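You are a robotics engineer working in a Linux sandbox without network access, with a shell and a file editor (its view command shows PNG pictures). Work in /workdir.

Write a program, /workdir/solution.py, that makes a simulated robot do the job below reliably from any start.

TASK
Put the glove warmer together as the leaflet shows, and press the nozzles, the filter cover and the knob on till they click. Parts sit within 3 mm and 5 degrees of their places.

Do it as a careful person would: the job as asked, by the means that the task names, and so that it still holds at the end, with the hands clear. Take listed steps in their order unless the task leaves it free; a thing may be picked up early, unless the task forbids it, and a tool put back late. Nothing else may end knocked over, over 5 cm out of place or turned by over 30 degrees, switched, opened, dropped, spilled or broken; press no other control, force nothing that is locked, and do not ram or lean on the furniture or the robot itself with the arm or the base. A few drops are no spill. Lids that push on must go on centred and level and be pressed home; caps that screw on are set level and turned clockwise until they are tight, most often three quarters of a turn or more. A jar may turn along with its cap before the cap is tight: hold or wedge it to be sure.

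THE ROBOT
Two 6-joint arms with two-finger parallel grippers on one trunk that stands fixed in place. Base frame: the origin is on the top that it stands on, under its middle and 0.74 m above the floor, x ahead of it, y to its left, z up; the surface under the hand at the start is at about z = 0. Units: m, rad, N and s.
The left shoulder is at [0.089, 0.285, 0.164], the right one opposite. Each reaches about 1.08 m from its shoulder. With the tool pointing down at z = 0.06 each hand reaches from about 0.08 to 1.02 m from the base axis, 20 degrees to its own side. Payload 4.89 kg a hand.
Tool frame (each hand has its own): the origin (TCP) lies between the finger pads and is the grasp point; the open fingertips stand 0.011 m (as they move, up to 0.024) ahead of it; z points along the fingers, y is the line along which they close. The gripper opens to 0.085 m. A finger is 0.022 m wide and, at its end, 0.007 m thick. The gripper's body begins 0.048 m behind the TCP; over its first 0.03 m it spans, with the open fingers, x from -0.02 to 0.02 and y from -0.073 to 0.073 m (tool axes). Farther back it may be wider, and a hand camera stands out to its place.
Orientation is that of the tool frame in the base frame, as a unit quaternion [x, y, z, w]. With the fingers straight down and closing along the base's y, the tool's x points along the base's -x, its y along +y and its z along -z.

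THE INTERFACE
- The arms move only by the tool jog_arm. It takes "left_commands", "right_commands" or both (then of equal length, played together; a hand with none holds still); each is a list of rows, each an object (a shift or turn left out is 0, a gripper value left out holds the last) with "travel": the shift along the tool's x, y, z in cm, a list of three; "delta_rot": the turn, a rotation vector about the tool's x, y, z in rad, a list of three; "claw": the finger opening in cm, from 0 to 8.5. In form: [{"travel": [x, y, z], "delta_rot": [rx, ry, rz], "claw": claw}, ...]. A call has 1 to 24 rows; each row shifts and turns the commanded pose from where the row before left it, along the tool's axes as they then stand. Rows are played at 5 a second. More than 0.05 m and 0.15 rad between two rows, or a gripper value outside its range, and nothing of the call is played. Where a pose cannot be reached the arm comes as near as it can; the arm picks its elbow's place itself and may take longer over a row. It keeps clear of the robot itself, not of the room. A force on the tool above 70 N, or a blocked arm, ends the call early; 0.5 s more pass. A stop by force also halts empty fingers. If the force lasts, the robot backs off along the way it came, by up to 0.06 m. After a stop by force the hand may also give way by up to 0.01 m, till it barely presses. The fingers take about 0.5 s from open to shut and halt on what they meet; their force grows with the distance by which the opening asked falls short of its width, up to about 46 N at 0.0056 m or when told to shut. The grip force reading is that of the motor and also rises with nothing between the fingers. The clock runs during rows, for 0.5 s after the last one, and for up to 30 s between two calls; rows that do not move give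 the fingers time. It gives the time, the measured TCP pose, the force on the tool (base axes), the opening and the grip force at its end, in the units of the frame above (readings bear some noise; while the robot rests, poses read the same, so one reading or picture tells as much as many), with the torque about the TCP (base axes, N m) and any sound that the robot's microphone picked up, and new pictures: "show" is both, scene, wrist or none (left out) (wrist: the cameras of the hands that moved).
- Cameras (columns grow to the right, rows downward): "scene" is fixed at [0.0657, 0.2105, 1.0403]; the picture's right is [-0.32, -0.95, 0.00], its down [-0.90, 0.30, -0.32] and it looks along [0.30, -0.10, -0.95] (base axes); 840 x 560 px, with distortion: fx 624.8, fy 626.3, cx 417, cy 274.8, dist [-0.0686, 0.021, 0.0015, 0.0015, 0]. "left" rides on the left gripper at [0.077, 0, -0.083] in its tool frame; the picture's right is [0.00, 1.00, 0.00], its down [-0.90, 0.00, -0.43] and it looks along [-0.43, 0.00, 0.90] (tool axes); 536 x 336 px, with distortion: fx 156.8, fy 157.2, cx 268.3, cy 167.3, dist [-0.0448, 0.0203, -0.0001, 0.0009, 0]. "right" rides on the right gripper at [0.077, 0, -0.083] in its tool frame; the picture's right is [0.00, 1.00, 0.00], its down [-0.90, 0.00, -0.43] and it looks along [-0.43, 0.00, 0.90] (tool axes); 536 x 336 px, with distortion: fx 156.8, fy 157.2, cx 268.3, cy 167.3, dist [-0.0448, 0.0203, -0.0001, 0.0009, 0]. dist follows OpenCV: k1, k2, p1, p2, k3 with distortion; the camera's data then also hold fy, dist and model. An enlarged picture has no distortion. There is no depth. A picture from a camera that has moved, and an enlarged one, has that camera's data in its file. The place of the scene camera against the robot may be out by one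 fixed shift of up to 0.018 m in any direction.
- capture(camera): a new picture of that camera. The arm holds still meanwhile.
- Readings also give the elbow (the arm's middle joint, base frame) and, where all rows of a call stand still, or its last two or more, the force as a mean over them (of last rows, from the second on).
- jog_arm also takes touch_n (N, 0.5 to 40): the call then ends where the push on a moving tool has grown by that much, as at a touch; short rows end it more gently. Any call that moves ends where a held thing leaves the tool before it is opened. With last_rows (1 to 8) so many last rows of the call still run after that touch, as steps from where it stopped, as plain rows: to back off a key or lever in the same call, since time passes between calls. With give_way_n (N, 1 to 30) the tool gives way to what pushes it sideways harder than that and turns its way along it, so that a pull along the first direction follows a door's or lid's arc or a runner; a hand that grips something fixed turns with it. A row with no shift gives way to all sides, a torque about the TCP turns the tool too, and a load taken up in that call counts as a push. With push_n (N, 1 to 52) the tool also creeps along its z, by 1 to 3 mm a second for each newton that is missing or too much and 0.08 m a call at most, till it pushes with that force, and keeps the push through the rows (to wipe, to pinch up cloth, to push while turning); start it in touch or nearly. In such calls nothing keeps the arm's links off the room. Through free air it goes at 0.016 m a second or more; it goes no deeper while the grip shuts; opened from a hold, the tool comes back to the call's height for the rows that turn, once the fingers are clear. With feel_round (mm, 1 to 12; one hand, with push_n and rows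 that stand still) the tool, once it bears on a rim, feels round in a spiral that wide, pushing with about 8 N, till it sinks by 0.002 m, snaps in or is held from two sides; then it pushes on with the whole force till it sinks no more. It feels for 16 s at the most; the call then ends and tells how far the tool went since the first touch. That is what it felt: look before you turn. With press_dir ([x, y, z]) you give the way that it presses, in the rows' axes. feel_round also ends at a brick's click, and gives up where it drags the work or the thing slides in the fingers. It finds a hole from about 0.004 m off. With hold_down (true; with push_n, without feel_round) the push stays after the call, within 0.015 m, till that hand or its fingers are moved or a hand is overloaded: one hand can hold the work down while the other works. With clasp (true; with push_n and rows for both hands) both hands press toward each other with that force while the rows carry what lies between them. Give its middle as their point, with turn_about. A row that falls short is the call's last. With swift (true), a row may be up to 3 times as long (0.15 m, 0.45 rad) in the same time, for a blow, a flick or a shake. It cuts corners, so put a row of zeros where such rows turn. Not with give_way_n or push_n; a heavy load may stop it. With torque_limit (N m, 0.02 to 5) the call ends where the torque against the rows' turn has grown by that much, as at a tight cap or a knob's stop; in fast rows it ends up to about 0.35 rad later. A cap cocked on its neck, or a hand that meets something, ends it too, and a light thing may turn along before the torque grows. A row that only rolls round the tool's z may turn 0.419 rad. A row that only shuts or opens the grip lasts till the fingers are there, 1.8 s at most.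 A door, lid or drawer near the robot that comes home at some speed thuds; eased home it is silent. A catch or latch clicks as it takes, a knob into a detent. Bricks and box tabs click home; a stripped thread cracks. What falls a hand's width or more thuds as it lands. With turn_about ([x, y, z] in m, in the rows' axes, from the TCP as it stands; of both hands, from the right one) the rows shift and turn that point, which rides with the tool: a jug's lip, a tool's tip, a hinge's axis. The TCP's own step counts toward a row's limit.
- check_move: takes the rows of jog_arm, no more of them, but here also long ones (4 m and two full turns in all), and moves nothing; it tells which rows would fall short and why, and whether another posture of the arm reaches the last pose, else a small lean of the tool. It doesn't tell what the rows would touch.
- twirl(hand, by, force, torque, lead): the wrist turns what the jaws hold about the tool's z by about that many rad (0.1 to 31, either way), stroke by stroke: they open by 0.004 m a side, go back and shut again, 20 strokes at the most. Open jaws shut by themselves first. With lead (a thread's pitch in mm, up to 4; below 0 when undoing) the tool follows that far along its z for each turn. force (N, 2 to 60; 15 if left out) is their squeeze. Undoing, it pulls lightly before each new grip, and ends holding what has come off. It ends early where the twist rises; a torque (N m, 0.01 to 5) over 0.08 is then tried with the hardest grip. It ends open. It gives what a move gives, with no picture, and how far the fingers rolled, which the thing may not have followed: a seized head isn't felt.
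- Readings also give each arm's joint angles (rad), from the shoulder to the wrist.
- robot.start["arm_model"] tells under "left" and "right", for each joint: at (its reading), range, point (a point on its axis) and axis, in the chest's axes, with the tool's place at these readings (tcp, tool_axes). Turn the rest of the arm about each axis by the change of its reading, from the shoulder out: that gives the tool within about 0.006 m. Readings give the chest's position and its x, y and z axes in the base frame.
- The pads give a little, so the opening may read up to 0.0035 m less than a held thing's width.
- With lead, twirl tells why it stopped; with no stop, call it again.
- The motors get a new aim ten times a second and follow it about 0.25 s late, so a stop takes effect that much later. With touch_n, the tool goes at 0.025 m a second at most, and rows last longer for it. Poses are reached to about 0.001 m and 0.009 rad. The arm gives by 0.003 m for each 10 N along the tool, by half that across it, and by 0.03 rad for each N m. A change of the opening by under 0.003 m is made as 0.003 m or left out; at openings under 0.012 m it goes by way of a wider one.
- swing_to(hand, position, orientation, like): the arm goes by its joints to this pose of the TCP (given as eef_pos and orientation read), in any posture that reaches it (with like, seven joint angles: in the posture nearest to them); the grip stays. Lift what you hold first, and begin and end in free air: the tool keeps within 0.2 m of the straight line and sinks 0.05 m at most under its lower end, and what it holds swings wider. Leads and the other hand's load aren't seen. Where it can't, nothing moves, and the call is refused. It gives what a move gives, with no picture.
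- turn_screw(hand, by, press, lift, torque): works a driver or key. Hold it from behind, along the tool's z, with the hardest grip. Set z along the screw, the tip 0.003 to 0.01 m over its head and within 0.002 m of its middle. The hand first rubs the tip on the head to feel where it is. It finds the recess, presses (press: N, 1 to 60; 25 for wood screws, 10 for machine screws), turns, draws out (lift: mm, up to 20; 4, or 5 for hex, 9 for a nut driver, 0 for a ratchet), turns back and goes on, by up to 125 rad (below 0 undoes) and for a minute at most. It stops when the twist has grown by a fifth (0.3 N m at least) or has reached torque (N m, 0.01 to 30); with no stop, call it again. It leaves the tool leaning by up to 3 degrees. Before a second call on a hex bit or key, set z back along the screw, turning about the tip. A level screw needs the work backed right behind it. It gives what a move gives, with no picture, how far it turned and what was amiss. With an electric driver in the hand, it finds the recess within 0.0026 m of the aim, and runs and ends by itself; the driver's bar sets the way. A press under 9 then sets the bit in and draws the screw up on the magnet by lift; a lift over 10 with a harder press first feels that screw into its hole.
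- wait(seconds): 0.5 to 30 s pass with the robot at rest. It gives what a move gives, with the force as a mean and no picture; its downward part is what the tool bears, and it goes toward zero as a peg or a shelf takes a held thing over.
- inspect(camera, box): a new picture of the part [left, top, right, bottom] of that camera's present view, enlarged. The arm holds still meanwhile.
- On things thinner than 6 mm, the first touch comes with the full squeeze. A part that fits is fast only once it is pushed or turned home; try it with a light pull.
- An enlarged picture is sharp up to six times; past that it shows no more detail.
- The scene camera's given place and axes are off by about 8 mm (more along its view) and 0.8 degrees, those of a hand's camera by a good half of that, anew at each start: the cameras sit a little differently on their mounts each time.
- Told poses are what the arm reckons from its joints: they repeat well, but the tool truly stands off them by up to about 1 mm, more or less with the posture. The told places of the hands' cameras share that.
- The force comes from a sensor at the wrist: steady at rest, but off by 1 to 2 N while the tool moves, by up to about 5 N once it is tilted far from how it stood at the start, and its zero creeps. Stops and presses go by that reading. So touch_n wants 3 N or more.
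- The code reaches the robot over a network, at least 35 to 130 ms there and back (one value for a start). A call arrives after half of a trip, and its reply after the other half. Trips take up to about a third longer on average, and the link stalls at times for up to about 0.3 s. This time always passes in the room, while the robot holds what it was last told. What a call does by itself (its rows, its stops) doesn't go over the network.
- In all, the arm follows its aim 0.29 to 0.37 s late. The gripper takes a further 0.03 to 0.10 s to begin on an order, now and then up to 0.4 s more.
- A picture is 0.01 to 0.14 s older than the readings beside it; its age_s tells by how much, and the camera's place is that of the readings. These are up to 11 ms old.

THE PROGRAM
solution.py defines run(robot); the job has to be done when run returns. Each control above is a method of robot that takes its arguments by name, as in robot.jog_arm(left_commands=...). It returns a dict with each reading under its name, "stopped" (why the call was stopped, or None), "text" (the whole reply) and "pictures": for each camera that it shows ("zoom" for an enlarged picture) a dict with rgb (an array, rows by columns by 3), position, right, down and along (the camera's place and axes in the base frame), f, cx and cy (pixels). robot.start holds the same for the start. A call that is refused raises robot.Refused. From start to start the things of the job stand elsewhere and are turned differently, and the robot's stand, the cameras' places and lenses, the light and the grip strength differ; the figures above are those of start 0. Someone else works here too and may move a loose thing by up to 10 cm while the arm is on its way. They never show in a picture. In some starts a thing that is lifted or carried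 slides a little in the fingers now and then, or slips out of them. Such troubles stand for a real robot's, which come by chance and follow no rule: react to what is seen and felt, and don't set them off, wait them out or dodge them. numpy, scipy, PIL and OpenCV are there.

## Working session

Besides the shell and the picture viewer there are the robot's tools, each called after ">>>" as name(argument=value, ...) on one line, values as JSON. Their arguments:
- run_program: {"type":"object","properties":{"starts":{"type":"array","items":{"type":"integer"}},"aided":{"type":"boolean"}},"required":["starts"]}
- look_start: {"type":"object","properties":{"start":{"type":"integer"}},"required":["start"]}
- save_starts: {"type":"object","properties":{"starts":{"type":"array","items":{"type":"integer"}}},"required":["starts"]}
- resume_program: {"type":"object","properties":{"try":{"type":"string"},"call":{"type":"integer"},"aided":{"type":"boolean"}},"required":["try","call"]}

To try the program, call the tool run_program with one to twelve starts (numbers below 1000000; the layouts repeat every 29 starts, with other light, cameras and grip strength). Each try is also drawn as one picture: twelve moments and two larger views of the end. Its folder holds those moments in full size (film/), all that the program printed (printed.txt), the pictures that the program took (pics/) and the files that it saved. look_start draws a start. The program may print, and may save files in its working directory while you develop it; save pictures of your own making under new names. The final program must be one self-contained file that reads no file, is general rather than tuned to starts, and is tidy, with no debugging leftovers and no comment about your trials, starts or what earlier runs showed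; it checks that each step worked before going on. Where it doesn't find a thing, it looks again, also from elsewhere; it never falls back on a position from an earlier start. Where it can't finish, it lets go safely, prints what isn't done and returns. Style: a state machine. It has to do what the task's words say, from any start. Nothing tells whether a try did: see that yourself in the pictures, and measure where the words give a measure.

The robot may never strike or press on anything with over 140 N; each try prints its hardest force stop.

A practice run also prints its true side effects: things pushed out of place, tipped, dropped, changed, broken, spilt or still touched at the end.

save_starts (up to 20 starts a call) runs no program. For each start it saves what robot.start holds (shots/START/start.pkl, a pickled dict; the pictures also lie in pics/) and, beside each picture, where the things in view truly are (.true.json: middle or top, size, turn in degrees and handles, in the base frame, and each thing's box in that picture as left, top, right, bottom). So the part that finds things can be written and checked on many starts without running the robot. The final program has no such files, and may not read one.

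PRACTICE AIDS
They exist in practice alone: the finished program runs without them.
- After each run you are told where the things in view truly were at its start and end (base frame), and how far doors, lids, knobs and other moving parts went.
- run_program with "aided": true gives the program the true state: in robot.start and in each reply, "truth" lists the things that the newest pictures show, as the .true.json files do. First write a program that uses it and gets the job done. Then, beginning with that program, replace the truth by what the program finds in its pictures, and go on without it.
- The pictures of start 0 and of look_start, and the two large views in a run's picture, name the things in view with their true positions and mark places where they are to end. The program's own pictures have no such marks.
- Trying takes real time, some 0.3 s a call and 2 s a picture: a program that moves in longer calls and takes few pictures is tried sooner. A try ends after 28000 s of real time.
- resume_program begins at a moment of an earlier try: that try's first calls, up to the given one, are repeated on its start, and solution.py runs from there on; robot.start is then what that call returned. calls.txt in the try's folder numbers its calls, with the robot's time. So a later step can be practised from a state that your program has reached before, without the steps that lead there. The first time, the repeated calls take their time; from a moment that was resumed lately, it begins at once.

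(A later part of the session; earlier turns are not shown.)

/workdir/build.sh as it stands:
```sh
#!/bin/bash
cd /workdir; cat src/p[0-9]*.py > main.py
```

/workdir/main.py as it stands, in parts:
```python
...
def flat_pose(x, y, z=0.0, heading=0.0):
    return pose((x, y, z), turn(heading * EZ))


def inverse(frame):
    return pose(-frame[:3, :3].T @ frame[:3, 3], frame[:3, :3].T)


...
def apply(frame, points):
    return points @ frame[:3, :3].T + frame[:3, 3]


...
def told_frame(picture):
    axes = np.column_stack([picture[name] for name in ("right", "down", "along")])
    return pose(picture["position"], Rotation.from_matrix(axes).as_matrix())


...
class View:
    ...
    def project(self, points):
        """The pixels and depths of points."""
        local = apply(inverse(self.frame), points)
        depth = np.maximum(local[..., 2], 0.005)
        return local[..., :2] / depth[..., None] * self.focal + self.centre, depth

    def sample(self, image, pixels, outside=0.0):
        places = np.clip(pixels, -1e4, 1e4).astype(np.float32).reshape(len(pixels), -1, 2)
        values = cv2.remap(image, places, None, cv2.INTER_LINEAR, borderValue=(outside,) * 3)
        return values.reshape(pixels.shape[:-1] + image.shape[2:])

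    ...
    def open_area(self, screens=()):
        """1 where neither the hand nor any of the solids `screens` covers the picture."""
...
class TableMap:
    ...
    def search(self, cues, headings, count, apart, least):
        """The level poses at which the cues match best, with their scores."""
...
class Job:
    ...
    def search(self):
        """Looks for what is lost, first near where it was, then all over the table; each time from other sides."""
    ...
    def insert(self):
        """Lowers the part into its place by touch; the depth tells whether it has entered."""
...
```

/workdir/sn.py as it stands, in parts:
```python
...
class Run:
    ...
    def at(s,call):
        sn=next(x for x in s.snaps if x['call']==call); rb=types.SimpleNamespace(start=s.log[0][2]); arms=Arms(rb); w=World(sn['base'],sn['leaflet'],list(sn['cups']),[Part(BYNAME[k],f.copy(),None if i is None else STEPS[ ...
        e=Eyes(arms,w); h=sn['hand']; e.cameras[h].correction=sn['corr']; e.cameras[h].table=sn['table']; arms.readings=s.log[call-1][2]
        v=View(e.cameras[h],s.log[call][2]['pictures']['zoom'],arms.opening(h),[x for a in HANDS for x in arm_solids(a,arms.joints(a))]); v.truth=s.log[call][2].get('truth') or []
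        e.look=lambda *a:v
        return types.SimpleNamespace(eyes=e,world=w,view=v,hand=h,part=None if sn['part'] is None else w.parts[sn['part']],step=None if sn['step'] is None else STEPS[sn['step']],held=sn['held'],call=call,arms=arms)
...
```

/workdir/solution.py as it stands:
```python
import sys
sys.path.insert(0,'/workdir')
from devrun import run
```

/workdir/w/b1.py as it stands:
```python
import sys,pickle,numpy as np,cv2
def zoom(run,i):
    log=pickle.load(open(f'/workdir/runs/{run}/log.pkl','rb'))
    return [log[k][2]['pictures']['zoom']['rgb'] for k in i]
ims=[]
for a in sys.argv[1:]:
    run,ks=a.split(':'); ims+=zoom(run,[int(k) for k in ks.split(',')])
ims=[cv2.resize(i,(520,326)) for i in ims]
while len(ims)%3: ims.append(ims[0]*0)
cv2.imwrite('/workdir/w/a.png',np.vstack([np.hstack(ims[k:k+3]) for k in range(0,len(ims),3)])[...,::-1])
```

```bash
cd /workdir && cat > w/c9.py <<'E'
import sys; sys.path.insert(0,'/workdir')
from sn import *
R=Run(sys.argv[1]); h=sys.argv[4]
for i,(n,kw,r) in enumerate(R.log):
    if int(sys.argv[2])<=i<=int(sys.argv[3]):
        if h+'_eef_pos' in r: print(i,n,{k:(len(v) if isinstance(v,list) else v) for k,v in kw.items()},r[h+'_eef_pos'],r[h+'_orientation'],r[h+'_force'],r[h+'_torque'],(r['stopped'] or '')[:30])
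        for t in r.get('truth') or []:
            if r.get('pictures') and re.search('tray|base',t['name']): print('     ',i,t['name'],t['centre'],t['tilt'],t['yaw'])
E
python3 w/c9.py 032_start95 178 206 left; python3 w/c9.py 032_start96 194 242 left; python3 w/b1.py 032_start95:179,181,198 032_start96:195,197,242
```

```text
178 wait {'seconds': 0.5} [0.2154, 0.1054, 0.1213] [0.636, 0.767, 0.054, -0.068] [0.5, -0.2, 0.4] [0.04, 0.04, 0.05] 
      179 warmer base [0.245, 0.153, 0.04] 0 -79.0
      179 drip tray [0.216, 0.107, 0.1] 0 -79.0
180 wait {'seconds': 0.5} [0.2154, 0.1054, 0.1213] [0.636, 0.767, 0.054, -0.068] [0.3, 0.0, 0.9] [0.0, 0.01, 0.04] 
      181 warmer base [0.245, 0.153, 0.04] 0 -79.0
      181 drip tray [0.216, 0.107, 0.1] 0 -79.0
182 jog_arm {'left_commands': 2} [0.2099, 0.1371, 0.1112] [0.636, 0.767, 0.054, -0.067] [0.2, -0.8, 0.5] [0.1, 0.0, 0.03] 
183 jog_arm {'left_commands': 6, 'touch_n': 7} [0.2101, 0.1379, 0.0957] [0.633, 0.769, 0.056, -0.07] [0.4, -0.7, 1.1] [0.07, 0.02, 0.03] 
184 jog_arm {'left_commands': 8, 'touch_n': 4} [0.2102, 0.138, 0.0916] [0.633, 0.769, 0.056, -0.07] [0.5, -1.1, 2.3] [0.15, -0.01, 0.01] stopped in row 5 (left hand): 
185 jog_arm {'left_commands': 6, 'touch_n': 7} [0.2103, 0.1379, 0.0913] [0.633, 0.769, 0.058, -0.072] [-0.1, 0.4, 2.4] [0.09, 0.08, 0.01] stopped in row 4 (left hand): 
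186 wait {'seconds': 0.5} [0.2104, 0.1378, 0.0915] [0.632, 0.769, 0.058, -0.07] [0.0, -0.8, 1.5] [0.09, -0.02, 0.01] 
187 jog_arm {'left_commands': 5} [0.2103, 0.1379, 0.1518] [0.632, 0.77, 0.055, -0.066] [0.0, -0.5, 0.4] [0.05, -0.02, 0.02] 
188 jog_arm {'left_commands': 3} [0.2156, 0.105, 0.1211] [0.636, 0.767, 0.055, -0.065] [0.5, 0.4, 0.4] [-0.06, 0.06, 0.03] 
189 wait {'seconds': 0.5} [0.2157, 0.1052, 0.1212] [0.636, 0.767, 0.056, -0.066] [0.5, 0.4, 0.2] [-0.05, 0.05, 0.03] 
190 wait {'seconds': 0.5} [0.2157, 0.1052, 0.1212] [0.636, 0.767, 0.056, -0.066] [0.3, 0.0, 0.4] [-0.01, 0.02, 0.03] 
      191 warmer base [0.245, 0.153, 0.04] 0 -79.0
      191 drip tray [0.216, 0.107, 0.1] 0 -79.0
192 wait {'seconds': 0.5} [0.2157, 0.1052, 0.1212] [0.636, 0.767, 0.056, -0.066] [0.1, 0.2, 0.4] [-0.04, -0.01, 0.02] 
      193 warmer base [0.245, 0.153, 0.04] 0 -79.0
      193 drip tray [0.216, 0.107, 0.1] 0 -79.0
194 jog_arm {'left_commands': 2} [0.2105, 0.1375, 0.1113] [0.636, 0.767, 0.056, -0.066] [-0.1, 0.5, 0.6] [-0.08, -0.04, 0.01] 
195 jog_arm {'left_commands': 6, 'touch_n': 7} [0.2104, 0.1374, 0.0959] [0.636, 0.767, 0.052, -0.068] [-0.1, 0.0, 0.5] [-0.01, -0.03, 0.02] 
196 jog_arm {'left_commands': 8, 'touch_n': 4} [0.2103, 0.1379, 0.086] [0.633, 0.77, 0.052, -0.068] [0.8, -0.3, 2.0] [0.07, 0.08, 0.05] stopped in row 7 (left hand): 
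197 wait {'seconds': 0.5} [0.2104, 0.1378, 0.086] [0.633, 0.77, 0.052, -0.068] [0.6, -0.6, 2.0] [0.11, 0.08, 0.05] 
      198 warmer base [0.245, 0.153, 0.04] 0 -79.0
      198 drip tray [0.21, 0.139, 0.065] 0 -79.0
199 jog_arm {'left_commands': 2} [0.2106, 0.1376, 0.0859] [0.632, 0.77, 0.053, -0.067] [1.0, -1.0, 3.9] [0.21, 0.02, 0.0] 
200 jog_arm {'left_commands': 2} [0.2106, 0.1377, 0.0859] [0.632, 0.77, 0.052, -0.066] [-0.3, -1.0, 12.5] [0.15, 0.31, 0.09] 
201 jog_arm {'left_commands': 2} [0.2105, 0.1375, 0.0858] [0.633, 0.769, 0.053, -0.067] [-2.6, 1.3, 21.8] [0.26, -0.32, -0.05] 
202 jog_arm {'left_commands': 4} [0.2105, 0.1374, 0.0859] [0.633, 0.77, 0.051, -0.068] [0.3, 0.1, 1.7] [-0.03, 0.0, 0.03] 
203 jog_arm {'left_commands': 2} [0.2105, 0.1374, 0.0858] [0.633, 0.77, 0.051, -0.068] [0.2, -0.1, 1.0] [-0.01, 0.01, 0.02] 
204 jog_arm {'left_commands': 3} [0.2104, 0.1375, 0.1112] [0.635, 0.767, 0.058, -0.07] [0.4, 0.0, 0.1] [0.0, 0.05, 0.02] 
205 wait {'seconds': 0.5} [0.2104, 0.1375, 0.1111] [0.635, 0.767, 0.058, -0.07] [0.3, -0.3, 0.0] [0.06, 0.04, 0.02] 
      206 warmer base [0.245, 0.153, 0.04] 0 -79.0
      206 drip tray [0.211, 0.139, 0.065] 0 -79.0
194 wait {'seconds': 0.5} [0.2821, 0.1244, 0.1177] [0.735, 0.678, -0.001, 0.0] [0.3, -0.1, -0.4] [0.04, 0.06, 0.0] 
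      195 warmer base [0.322, 0.155, 0.04] 0 -95.0
      195 drip tray [0.282, 0.124, 0.099] 0 -95.0
196 wait {'seconds': 0.5} [0.2821, 0.1244, 0.1177] [0.735, 0.678, -0.001, 0.0] [0.4, 0.1, -0.6] [0.01, 0.08, 0.0] 
      197 warmer base [0.322, 0.155, 0.04] 0 -95.0
      197 drip tray [0.282, 0.124, 0.099] 0 -95.0
198 jog_arm {'left_commands': 1} [0.2841, 0.1513, 0.109] [0.738, 0.675, -0.003, 0.005] [0.5, -0.4, -0.6] [0.06, 0.1, 0.0] 
199 jog_arm {'left_commands': 6, 'touch_n': 7} [0.2848, 0.1518, 0.0934] [0.738, 0.675, -0.003, 0.004] [0.1, 0.1, 0.0] [0.01, 0.06, 0.01] 
200 jog_arm {'left_commands': 8, 'touch_n': 4} [0.2847, 0.1519, 0.0899] [0.738, 0.675, -0.003, 0.003] [0.3, 0.4, 0.9] [-0.06, 0.11, 0.04] stopped in row 4 (left hand): 
201 jog_arm {'left_commands': 6, 'touch_n': 7} [0.2848, 0.1518, 0.0894] [0.737, 0.676, -0.001, 0.002] [0.9, -0.5, 0.7] [0.06, 0.14, 0.01] stopped in row 4 (left hand): 
202 wait {'seconds': 0.5} [0.2846, 0.1514, 0.089] [0.737, 0.676, -0.001, 0.002] [0.5, -0.2, 0.4] [0.07, 0.12, 0.01] 
203 jog_arm {'left_commands': 4} [0.2836, 0.1512, 0.1488] [0.737, 0.676, -0.002, 0.002] [0.6, 0.5, -1.2] [-0.08, 0.1, -0.01] 
204 jog_arm {'left_commands': 2} [0.2824, 0.1273, 0.1192] [0.737, 0.676, -0.001, 0.002] [0.3, 0.3, -0.5] [-0.02, 0.07, 0.01] 
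205 wait {'seconds': 0.5} [0.2823, 0.1274, 0.1191] [0.737, 0.676, -0.001, 0.002] [0.1, 0.5, -0.2] [-0.06, 0.05, 0.01] 
206 wait {'seconds': 0.5} [0.2823, 0.1274, 0.1192] [0.737, 0.676, -0.001, 0.002] [0.2, 0.4, -0.3] [-0.04, 0.05, 0.0] 
      207 warmer base [0.322, 0.155, 0.04] 0 -95.0
      207 drip tray [0.283, 0.127, 0.101] 0 -95.0
208 wait {'seconds': 0.5} [0.2823, 0.1274, 0.1192] [0.737, 0.676, -0.001, 0.002] [0.4, 0.4, -0.3] [-0.04, 0.09, 0.01] 
      209 warmer base [0.322, 0.155, 0.04] 0 -95.0
      209 drip tray [0.283, 0.127, 0.101] 0 -95.0
210 jog_arm {'left_commands': 1} [0.2843, 0.1514, 0.1094] [0.737, 0.676, -0.003, 0.007] [0.0, 0.0, -0.2] [-0.01, 0.02, 0.02] 
211 jog_arm {'left_commands': 6, 'touch_n': 7} [0.284, 0.1518, 0.093] [0.737, 0.676, -0.003, 0.006] [0.2, 0.4, 0.2] [-0.07, 0.05, 0.01] 
212 jog_arm {'left_commands': 8, 'touch_n': 4} [0.2843, 0.1521, 0.0897] [0.737, 0.676, -0.003, 0.006] [0.4, -0.2, 1.5] [0.03, 0.08, 0.04] stopped in row 4 (left hand): 
213 jog_arm {'left_commands': 6, 'touch_n': 7} [0.2842, 0.152, 0.0893] [0.737, 0.676, -0.001, 0.002] [0.8, -0.1, 0.9] [0.02, 0.13, 0.02] stopped in row 3 (left hand): 
214 jog_arm {'left_commands': 3, 'touch_n': 7} [0.2857, 0.1514, 0.0929] [0.737, 0.676, -0.003, 0.006] [0.4, -0.1, -0.5] [0.03, 0.09, -0.02] 
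215 jog_arm {'left_commands': 8, 'touch_n': 4} [0.286, 0.1515, 0.0896] [0.737, 0.676, -0.002, 0.005] [0.4, -0.6, 0.9] [0.1, 0.12, 0.03] stopped in row 4 (left hand): 
216 jog_arm {'left_commands': 6, 'touch_n': 7} [0.2862, 0.1514, 0.0894] [0.737, 0.676, -0.003, 0.006] [0.2, 0.2, -0.2] [-0.06, 0.03, 0.01] stopped in row 4 (left hand): 
217 jog_arm {'left_commands': 3, 'touch_n': 7} [0.2851, 0.1532, 0.0933] [0.734, 0.679, -0.003, 0.006] [0.5, 0.3, -0.5] [-0.05, 0.11, -0.02] 
218 jog_arm {'left_commands': 3} [0.2851, 0.1532, 0.0932] [0.737, 0.676, -0.003, 0.006] [0.6, -0.2, -1.0] [0.03, 0.12, -0.03] 
219 jog_arm {'left_commands': 8, 'touch_n': 4} [0.2854, 0.1531, 0.0893] [0.737, 0.676, -0.002, 0.005] [-0.4, -0.4, 1.1] [0.06, -0.02, 0.0] stopped in row 5 (left hand): 
220 jog_arm {'left_commands': 6, 'touch_n': 7} [0.2853, 0.1528, 0.0891] [0.737, 0.676, -0.001, 0.004] [-0.1, -0.3, 1.7] [0.04, 0.06, 0.02] stopped in row 3 (left hand): 
221 jog_arm {'left_commands': 3, 'touch_n': 7} [0.283, 0.1531, 0.0929] [0.737, 0.676, -0.007, 0.007] [0.0, 0.6, -0.7] [-0.09, 0.03, -0.01] 
222 jog_arm {'left_commands': 3} [0.2831, 0.153, 0.0928] [0.737, 0.676, -0.004, 0.003] [0.0, 1.1, -0.9] [-0.18, 0.01, -0.02] 
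223 jog_arm {'left_commands': 8, 'touch_n': 4} [0.2835, 0.1531, 0.0891] [0.737, 0.676, -0.005, 0.002] [0.1, 0.5, -0.4] [-0.05, 0.03, -0.01] stopped in row 4 (left hand): 
224 jog_arm {'left_commands': 6, 'touch_n': 7} [0.2837, 0.1531, 0.0891] [0.737, 0.676, -0.004, 0.003] [0.8, 0.2, -0.6] [-0.01, 0.07, 0.02] stopped in row 3 (left hand): 
225 jog_arm {'left_commands': 3, 'touch_n': 7} [0.2816, 0.1525, 0.0931] [0.734, 0.679, -0.002, 0.009] [-0.4, 0.1, -1.1] [0.0, -0.04, -0.01] 
226 jog_arm {'left_commands': 3} [0.283, 0.1518, 0.0931] [0.737, 0.676, -0.001, 0.004] [-0.1, 1.0, -0.1] [-0.15, 0.0, 0.01] 
227 jog_arm {'left_commands': 8, 'touch_n': 4} [0.2834, 0.1516, 0.0898] [0.737, 0.676, -0.001, 0.004] [0.4, 0.1, 0.0] [-0.05, 0.09, 0.01] stopped in row 4 (left hand): 
228 jog_arm {'left_commands': 6, 'touch_n': 7} [0.2831, 0.1512, 0.0895] [0.737, 0.676, -0.004, 0.006] [0.9, 1.0, 0.4] [-0.07, 0.17, 0.0] stopped in row 3 (left hand): 
229 jog_arm {'left_commands': 3, 'touch_n': 7} [0.2828, 0.1512, 0.0935] [0.737, 0.676, -0.003, 0.007] [-0.2, 0.1, -0.4] [-0.02, 0.02, -0.02] 
230 jog_arm {'left_commands': 3} [0.2834, 0.1506, 0.0932] [0.737, 0.676, -0.003, 0.007] [0.1, 0.2, -0.4] [-0.02, 0.05, -0.01] 
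231 jog_arm {'left_commands': 8, 'touch_n': 4} [0.2836, 0.1499, 0.0838] [0.734, 0.679, -0.002, 0.003] [0.2, 0.5, 0.7] [-0.09, 0.04, 0.01] stopped in row 7 (left hand): 
232 wait {'seconds': 0.5} [0.2836, 0.15, 0.0838] [0.734, 0.679, -0.003, 0.002] [0.3, 0.6, 0.8] [-0.1, 0.05, 0.01] 
      233 warmer base [0.322, 0.155, 0.04] 0 -95.0
      233 drip tray [0.284, 0.15, 0.065] 0 -94.0
234 jog_arm {'left_commands': 2} [0.2838, 0.1499, 0.0835] [0.734, 0.68, -0.004, 0.005] [-0.9, 1.5, 5.4] [-0.29, -0.07, -0.01] 
235 jog_arm {'left_commands': 2} [0.284, 0.1503, 0.0834] [0.734, 0.68, -0.004, 0.005] [-0.8, 2.9, 9.3] [-0.51, 0.04, -0.05] 
236 jog_arm {'left_commands': 2} [0.284, 0.1496, 0.0833] [0.734, 0.68, -0.003, 0.005] [1.8, -0.6, 12.3] [0.26, 0.25, 0.0] 
237 jog_arm {'left_commands': 2} [0.2839, 0.1494, 0.0831] [0.734, 0.679, -0.003, 0.003] [-4.7, 1.9, 22.3] [0.06, -0.28, 0.05] 
238 jog_arm {'left_commands': 5} [0.284, 0.1496, 0.0831] [0.734, 0.679, -0.003, 0.002] [0.7, 0.5, 0.3] [-0.09, 0.16, -0.01] 
239 jog_arm {'left_commands': 2} [0.284, 0.1495, 0.0831] [0.734, 0.679, -0.003, 0.002] [0.6, 0.3, 0.1] [-0.04, 0.11, -0.01] 
240 jog_arm {'left_commands': 3} [0.2835, 0.1509, 0.1108] [0.737, 0.676, -0.004, 0.007] [0.3, 0.4, -0.8] [-0.07, 0.05, -0.04] 
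241 wait {'seconds': 0.5} [0.2834, 0.1508, 0.1107] [0.737, 0.676, -0.003, 0.007] [0.1, 0.5, -0.7] [-0.07, 0.03, -0.03] 
      242 warmer base [0.322, 0.155, 0.04] 0 -95.0
      242 drip tray [0.284, 0.15, 0.065] 0 -94.0
```

View /workdir/w/a.png

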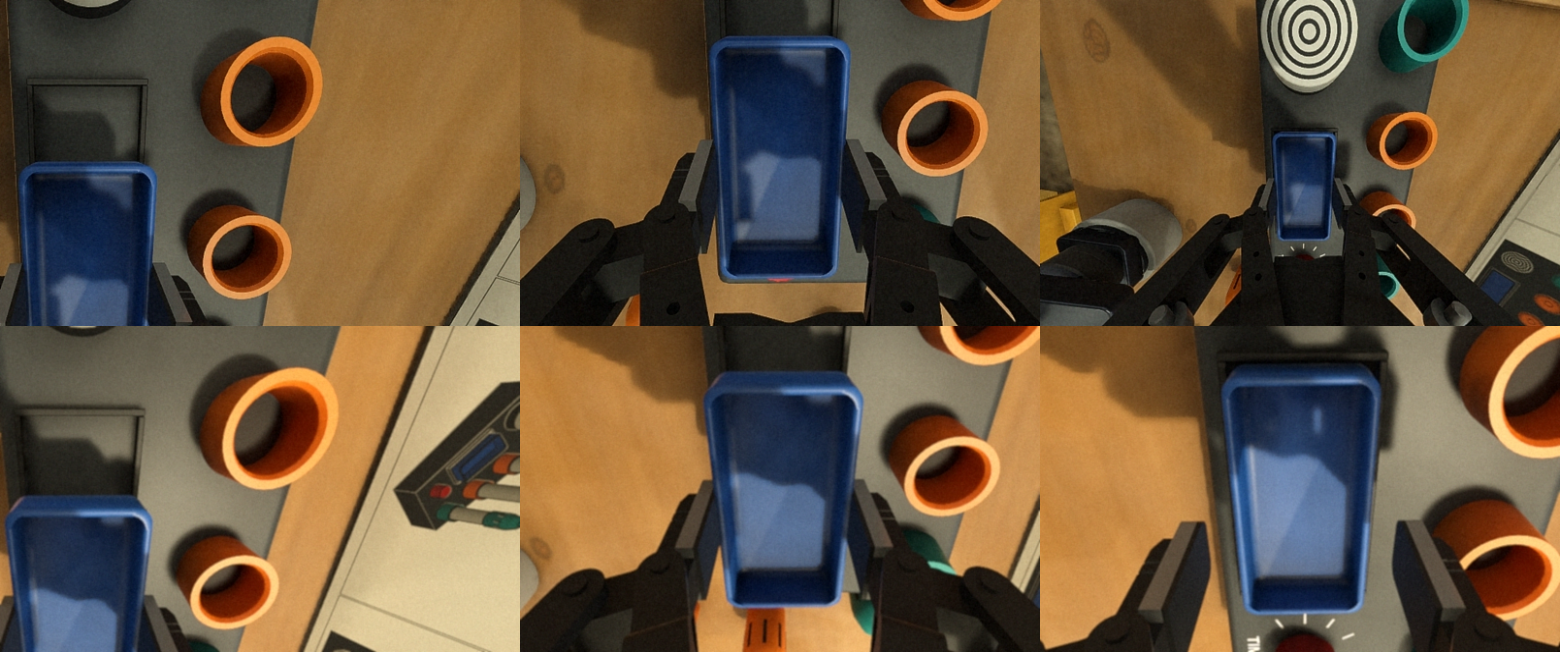

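```bash
cd /workdir && cat > w/c10.py <<'E'
import sys; sys.path.insert(0,'/workdir')
from sn import *
rows=[]
for d in sorted(glob.glob('runs/02[2-9]*')+glob.glob('runs/03*')):
    try: R=Run(d[5:])
    except Exception: continue
    ks=[s for s in R.snaps if s['step']==3 and 'verify' in s['caller']]
    if not ks: continue
    s=ks[-1]; T=R.log[s['call']][2].get('truth') or []
    B=[t for t in T if t['name']=='warmer base']; Y=[t for t in T if t['name']=='drip tray']
    if not B or not Y: continue
    b=flat_pose(*B[0]['centre'][:2],0,np.radians(B[0]['yaw'])); p=apply(inverse(b),vec(*Y[0]['centre']))
    tool=told_frame(R.log[s['call']][2]['pictures']['zoom']); cam=b[:3,0]@-tool[:3,1]
    fail='tray doesn' in open(d+'/log.txt').read()
    rows.append((s['hand'],cam>0,p[0],p[1],Y[0]['yaw']-B[0]['yaw'])); print(d[5:],s['hand'],round(cam,1),(p*1000).round(1),Y[0]['yaw']-B[0]['yaw'],'FAIL' if fail else '')
for h in HANDS:
  for c in (True,False):
    a=np.array([r[2:] for r in rows if r[0]==h and r[1]==c])
    if len(a): print(h,c,len(a),(a.mean(0)*(1000,1000,1)).round(2),(a.std(0)*(1000,1000,1)).round(2))
E
python3 w/c10.py
```

```text
022_start34 left -0.8 [  7.7 -36.3  65. ] 0.0 
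022_start37 left -0.9 [  7.3 -36.   65. ] -1.0 
022_start42 left -1.0 [  8.9 -35.6  65. ] 1.0 
022_start43 left -0.9 [  8.7 -36.3  65. ] 1.0 
022_start44 left -1.0 [  7.5 -36.4  65. ] 0.0 
022_start45 left -0.9 [  6.9 -35.7  65. ] 0.0 
022_start47 left -0.8 [  7. -36.  65.] 0.0 
022_start50 left -0.8 [  7.6 -36.9  65. ] 0.0 
022_start51 left -0.9 [  7.5 -36.4  65. ] 0.0 
022_start52 left -0.9 [  7.4 -37.6  65. ] 0.0 
024_start27 left -1.0 [  8.3 -35.7  65. ] 0.0 
024_start34 left -0.8 [  8.7 -36.3  65. ] 0.0 FAIL
024_start37 right -1.0 [  8.2 -36.2  65. ] 180.0 
025_start1 left -1.0 [  7.  -36.3  65. ] 0.0 
025_start3 left -1.0 [  7.  -36.4  65. ] 0.0 
026_start1 left -1.0 [  9.  -36.6  65. ] 0.0 
026_start3 left -1.0 [  7.6 -37.4  65. ] -1.0 
027_start2 left -0.9 [  8.  -36.5  65. ] 0.0 
029_start53 left -1.0 [  7.1 -37.   65. ] 0.0 
029_start54 left -1.0 [  8.9 -37.1  65. ] 0.0 
029_start55 right -1.0 [  6.7 -36.1  65. ] 180.0 
029_start57 left -1.0 [  6.9 -35.7  65. ] 0.0 
029_start68 left -0.9 [  8. -36.  65.] 0.0 
029_start70 left -1.0 [  7.8 -35.3  65. ] 0.0 
029_start72 left -0.9 [  8.7 -36.3  65. ] 0.0 
029_start73 left -0.9 [  7.5 -36.4  65. ] 0.0 
029_start74 left -0.9 [  7.7 -36.9  65. ] 0.0 
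029_start76 left -0.8 [  7. -36.  65.] 0.0 
030_start58 left -1.0 [  7.9 -36.6  65. ] 1.0 
030_start64 left -1.0 [  8.2 -36.2  65. ] 0.0 
030_start67 left -0.9 [  7.2 -36.5  65. ] 0.0 
030_start69 left -0.9 [  8.7 -37.3  65. ] 0.0 
030_start77 left -0.8 [  7.4 -36.1  65. ] 0.0 
030_start79 left -0.8 [  6.6 -36.9  65. ] 0.0 FAIL
030_start80 left -0.9 [  7.5 -36.4  65. ] 0.0 
030_start81 left -0.9 [  8.5 -35.7  65. ] 0.0 
031_start58 left -1.0 [  8.9 -35.6  65. ] 0.0 
031_start69 left -1.0 [  8.7 -37.3  65. ] 0.0 
031_start82 left -1.0 [  8.4 -35.3  65. ] 0.0 
031_start83 left -1.0 [  7.9 -37.2  65. ] 0.0 
031_start84 left -1.0 [  8.5 -37.3  65. ] 0.0 
031_start85 left -1.0 [  7.3 -36.8  65. ] -1.0 
031_start86 left -0.9 [  6.9 -35.7  65. ] 0.0 
031_start87 left -1.0 [  7.9 -35.6  65. ] 0.0 
031_start88 left -1.0 [  9.3 -36.9  65. ] 0.0 
031_start89 left -1.0 [  8.  -36.5  65. ] 0.0 
032_start83 left -1.0 [  7.9 -37.2  65. ] 0.0 
032_start90 left -1.0 [  8.  -36.1  65. ] 0.0 
032_start91 left -1.0 [  8.2 -36.2  65. ] 0.0 
032_start92 left -1.0 [  8.7 -36.3  65. ] 1.0 
032_start93 left -1.0 [  9.4 -35.4  65. ] 0.0 
032_start94 left -0.9 [  7.6 -35.9  65. ] 1.0 
032_start95 left -1.0 [  7.3 -36.   65. ] 0.0 FAIL
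032_start96 left -0.9 [  8.3 -37.4  65. ] 1.0 FAIL
032_start97 left -0.9 [  8. -36.  65.] 0.0 
032_start98 left -0.9 [  7.7 -36.3  65. ] 0.0 
032_start99 left -1.0 [  6.7 -36.3  65. ] 0.0 
left False 55 [  7.88 -36.37   0.05] [0.7  0.58 0.4 ]
right False 2 [  7.44 -36.16 180.  ] [0.79 0.08 0.  ]
```

```bash
cd /workdir && cat > w/c11.py <<'E'
import sys; sys.path.insert(0,'/workdir')
from sn import *
res=0.0002
xs=np.arange(-0.056,0.072,res); ys=np.arange(-0.074,0.0,res)
G=np.array([[(x,y,FRAME_TOP) for x in xs] for y in ys]); acc={}
for d in sorted(glob.glob('runs/03[12]*')):
    R=Run(d[5:]); cal=[s for s in R.snaps if 'calibrate' in s['caller']][-10:]; after=next(s for s in R.snaps if 'take_stock' in s['caller'])
    cal=[s for s in cal if s['hand']=='left']
    for i,s in enumerate(cal):
        x=R.at(s['call']); v=x.view; v.camera.correction=after['corr']; b=after['base']
        px=v.project(apply(b,G))[0]; im=v.sample(v.rgb,px).mean(2); ok=v.sample(v.open_area(v.arms),px)
        im=np.log(im+5); im=im-cv2.GaussianBlur(im,(0,0),15)
        a=acc.setdefault(i,[0,0]); a[0]=a[0]+im*(ok>.99); a[1]=a[1]+(ok>.99)
ims=[]
for i,(a,n) in sorted(acc.items()):
    im=np.clip(128+500*a/np.maximum(n,1),0,255).astype(np.uint8); im=cv2.cvtColor(im,8)
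    for hx,hy,c in ((*FRAME_HALF,(0,0,255)),(*TRAY_HALF,(0,255,0))):
        for sx in(-1,1):
            u=int(round((FRAME[0]+sx*hx-xs[0])/res)); im[170:200,u]=c
            u=int(round((FRAME[1]+sx*hy-ys[0])/res)); im[u,300:340]=c
    ims.append(im)
ims.append(0*ims[0]); cv2.imwrite('w/o.png',np.vstack([np.hstack(ims[k:k+2]) for k in (0,2,4)]))
pickle.dump((xs,ys,acc),open('w/fr.pkl','wb'))
E
python3 w/c11.py
```

```text
(no output)
```

View /workdir/w/o.png

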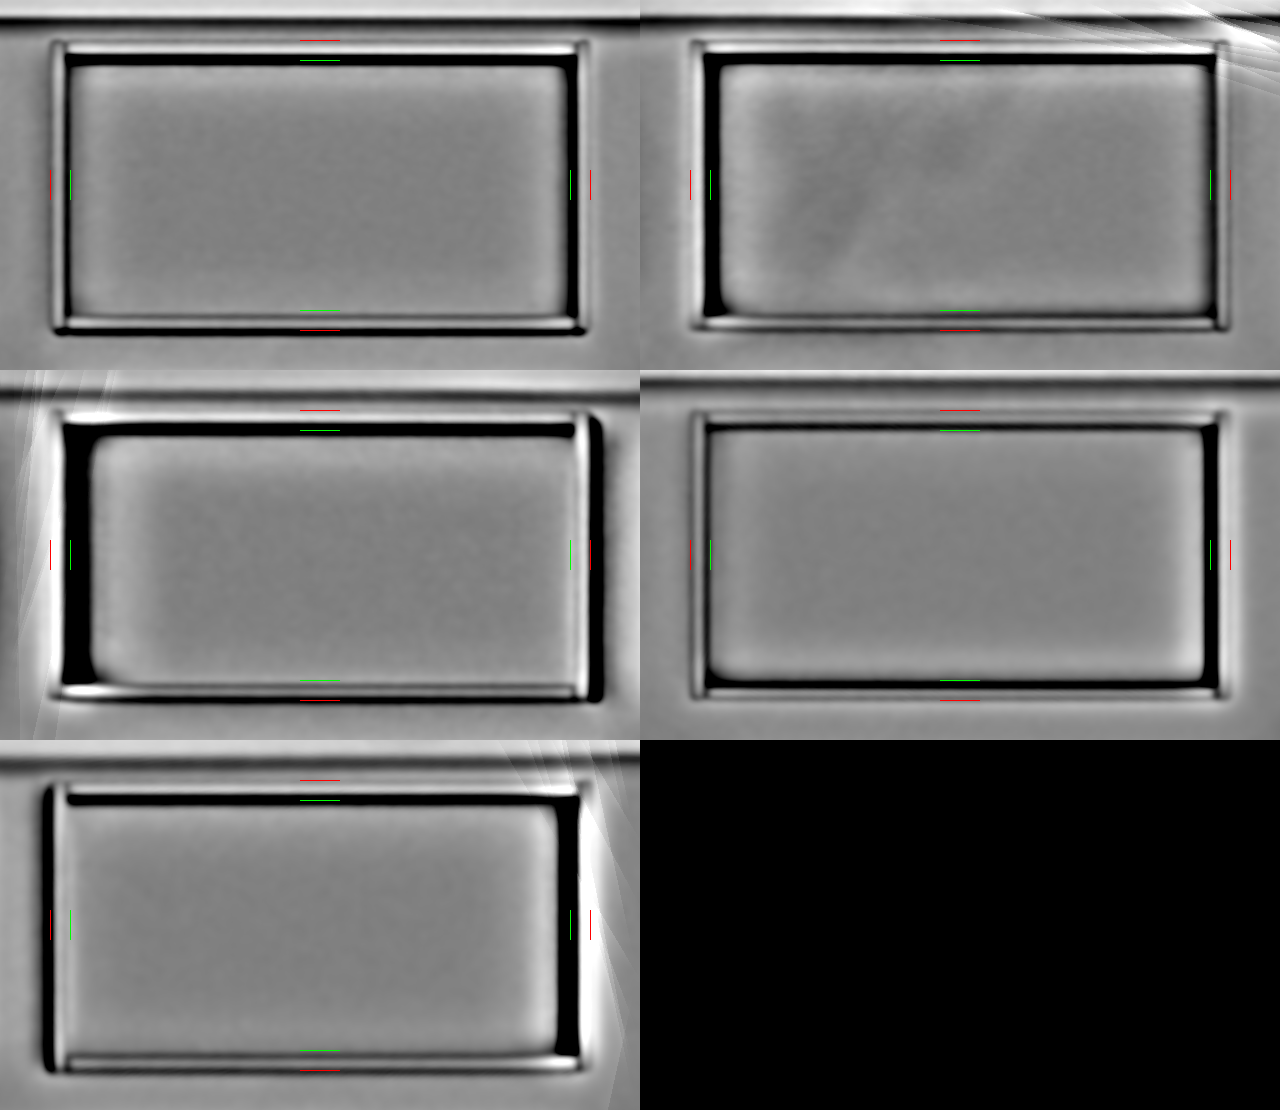

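```bash
cd /workdir && ./build.sh && cp -r src w/src_bak7 && cp main.py solution.py && python3 -m py_compile solution.py && awk 'length>120' solution.py | wc -l; grep -n -i "truth\|open(\|pickle\|start [0-9]\|debug\|trial\|import " solution.py; python3 -m pyflakes solution.py 2>&1 | head; wc -l solution.py
```

```text
0
11:from collections import Counter, namedtuple
12:from dataclasses import dataclass, field
13:from enum import Enum, auto
15:import cv2
16:import numpy as np
17:from scipy.ndimage import gaussian_filter1d
18:from scipy.sparse.csgraph import dijkstra
19:from scipy.spatial.transform import Rotation
1160:            trial = self.fit_part([view], part, pivot, slack, reach, change=pose(shift * EZ))
1161:            merit = trial.support * trial.sight ** 0.5 * odds
1163:                result, best = trial, merit
python3.13: No module named pyflakes
1986 solution.py
```

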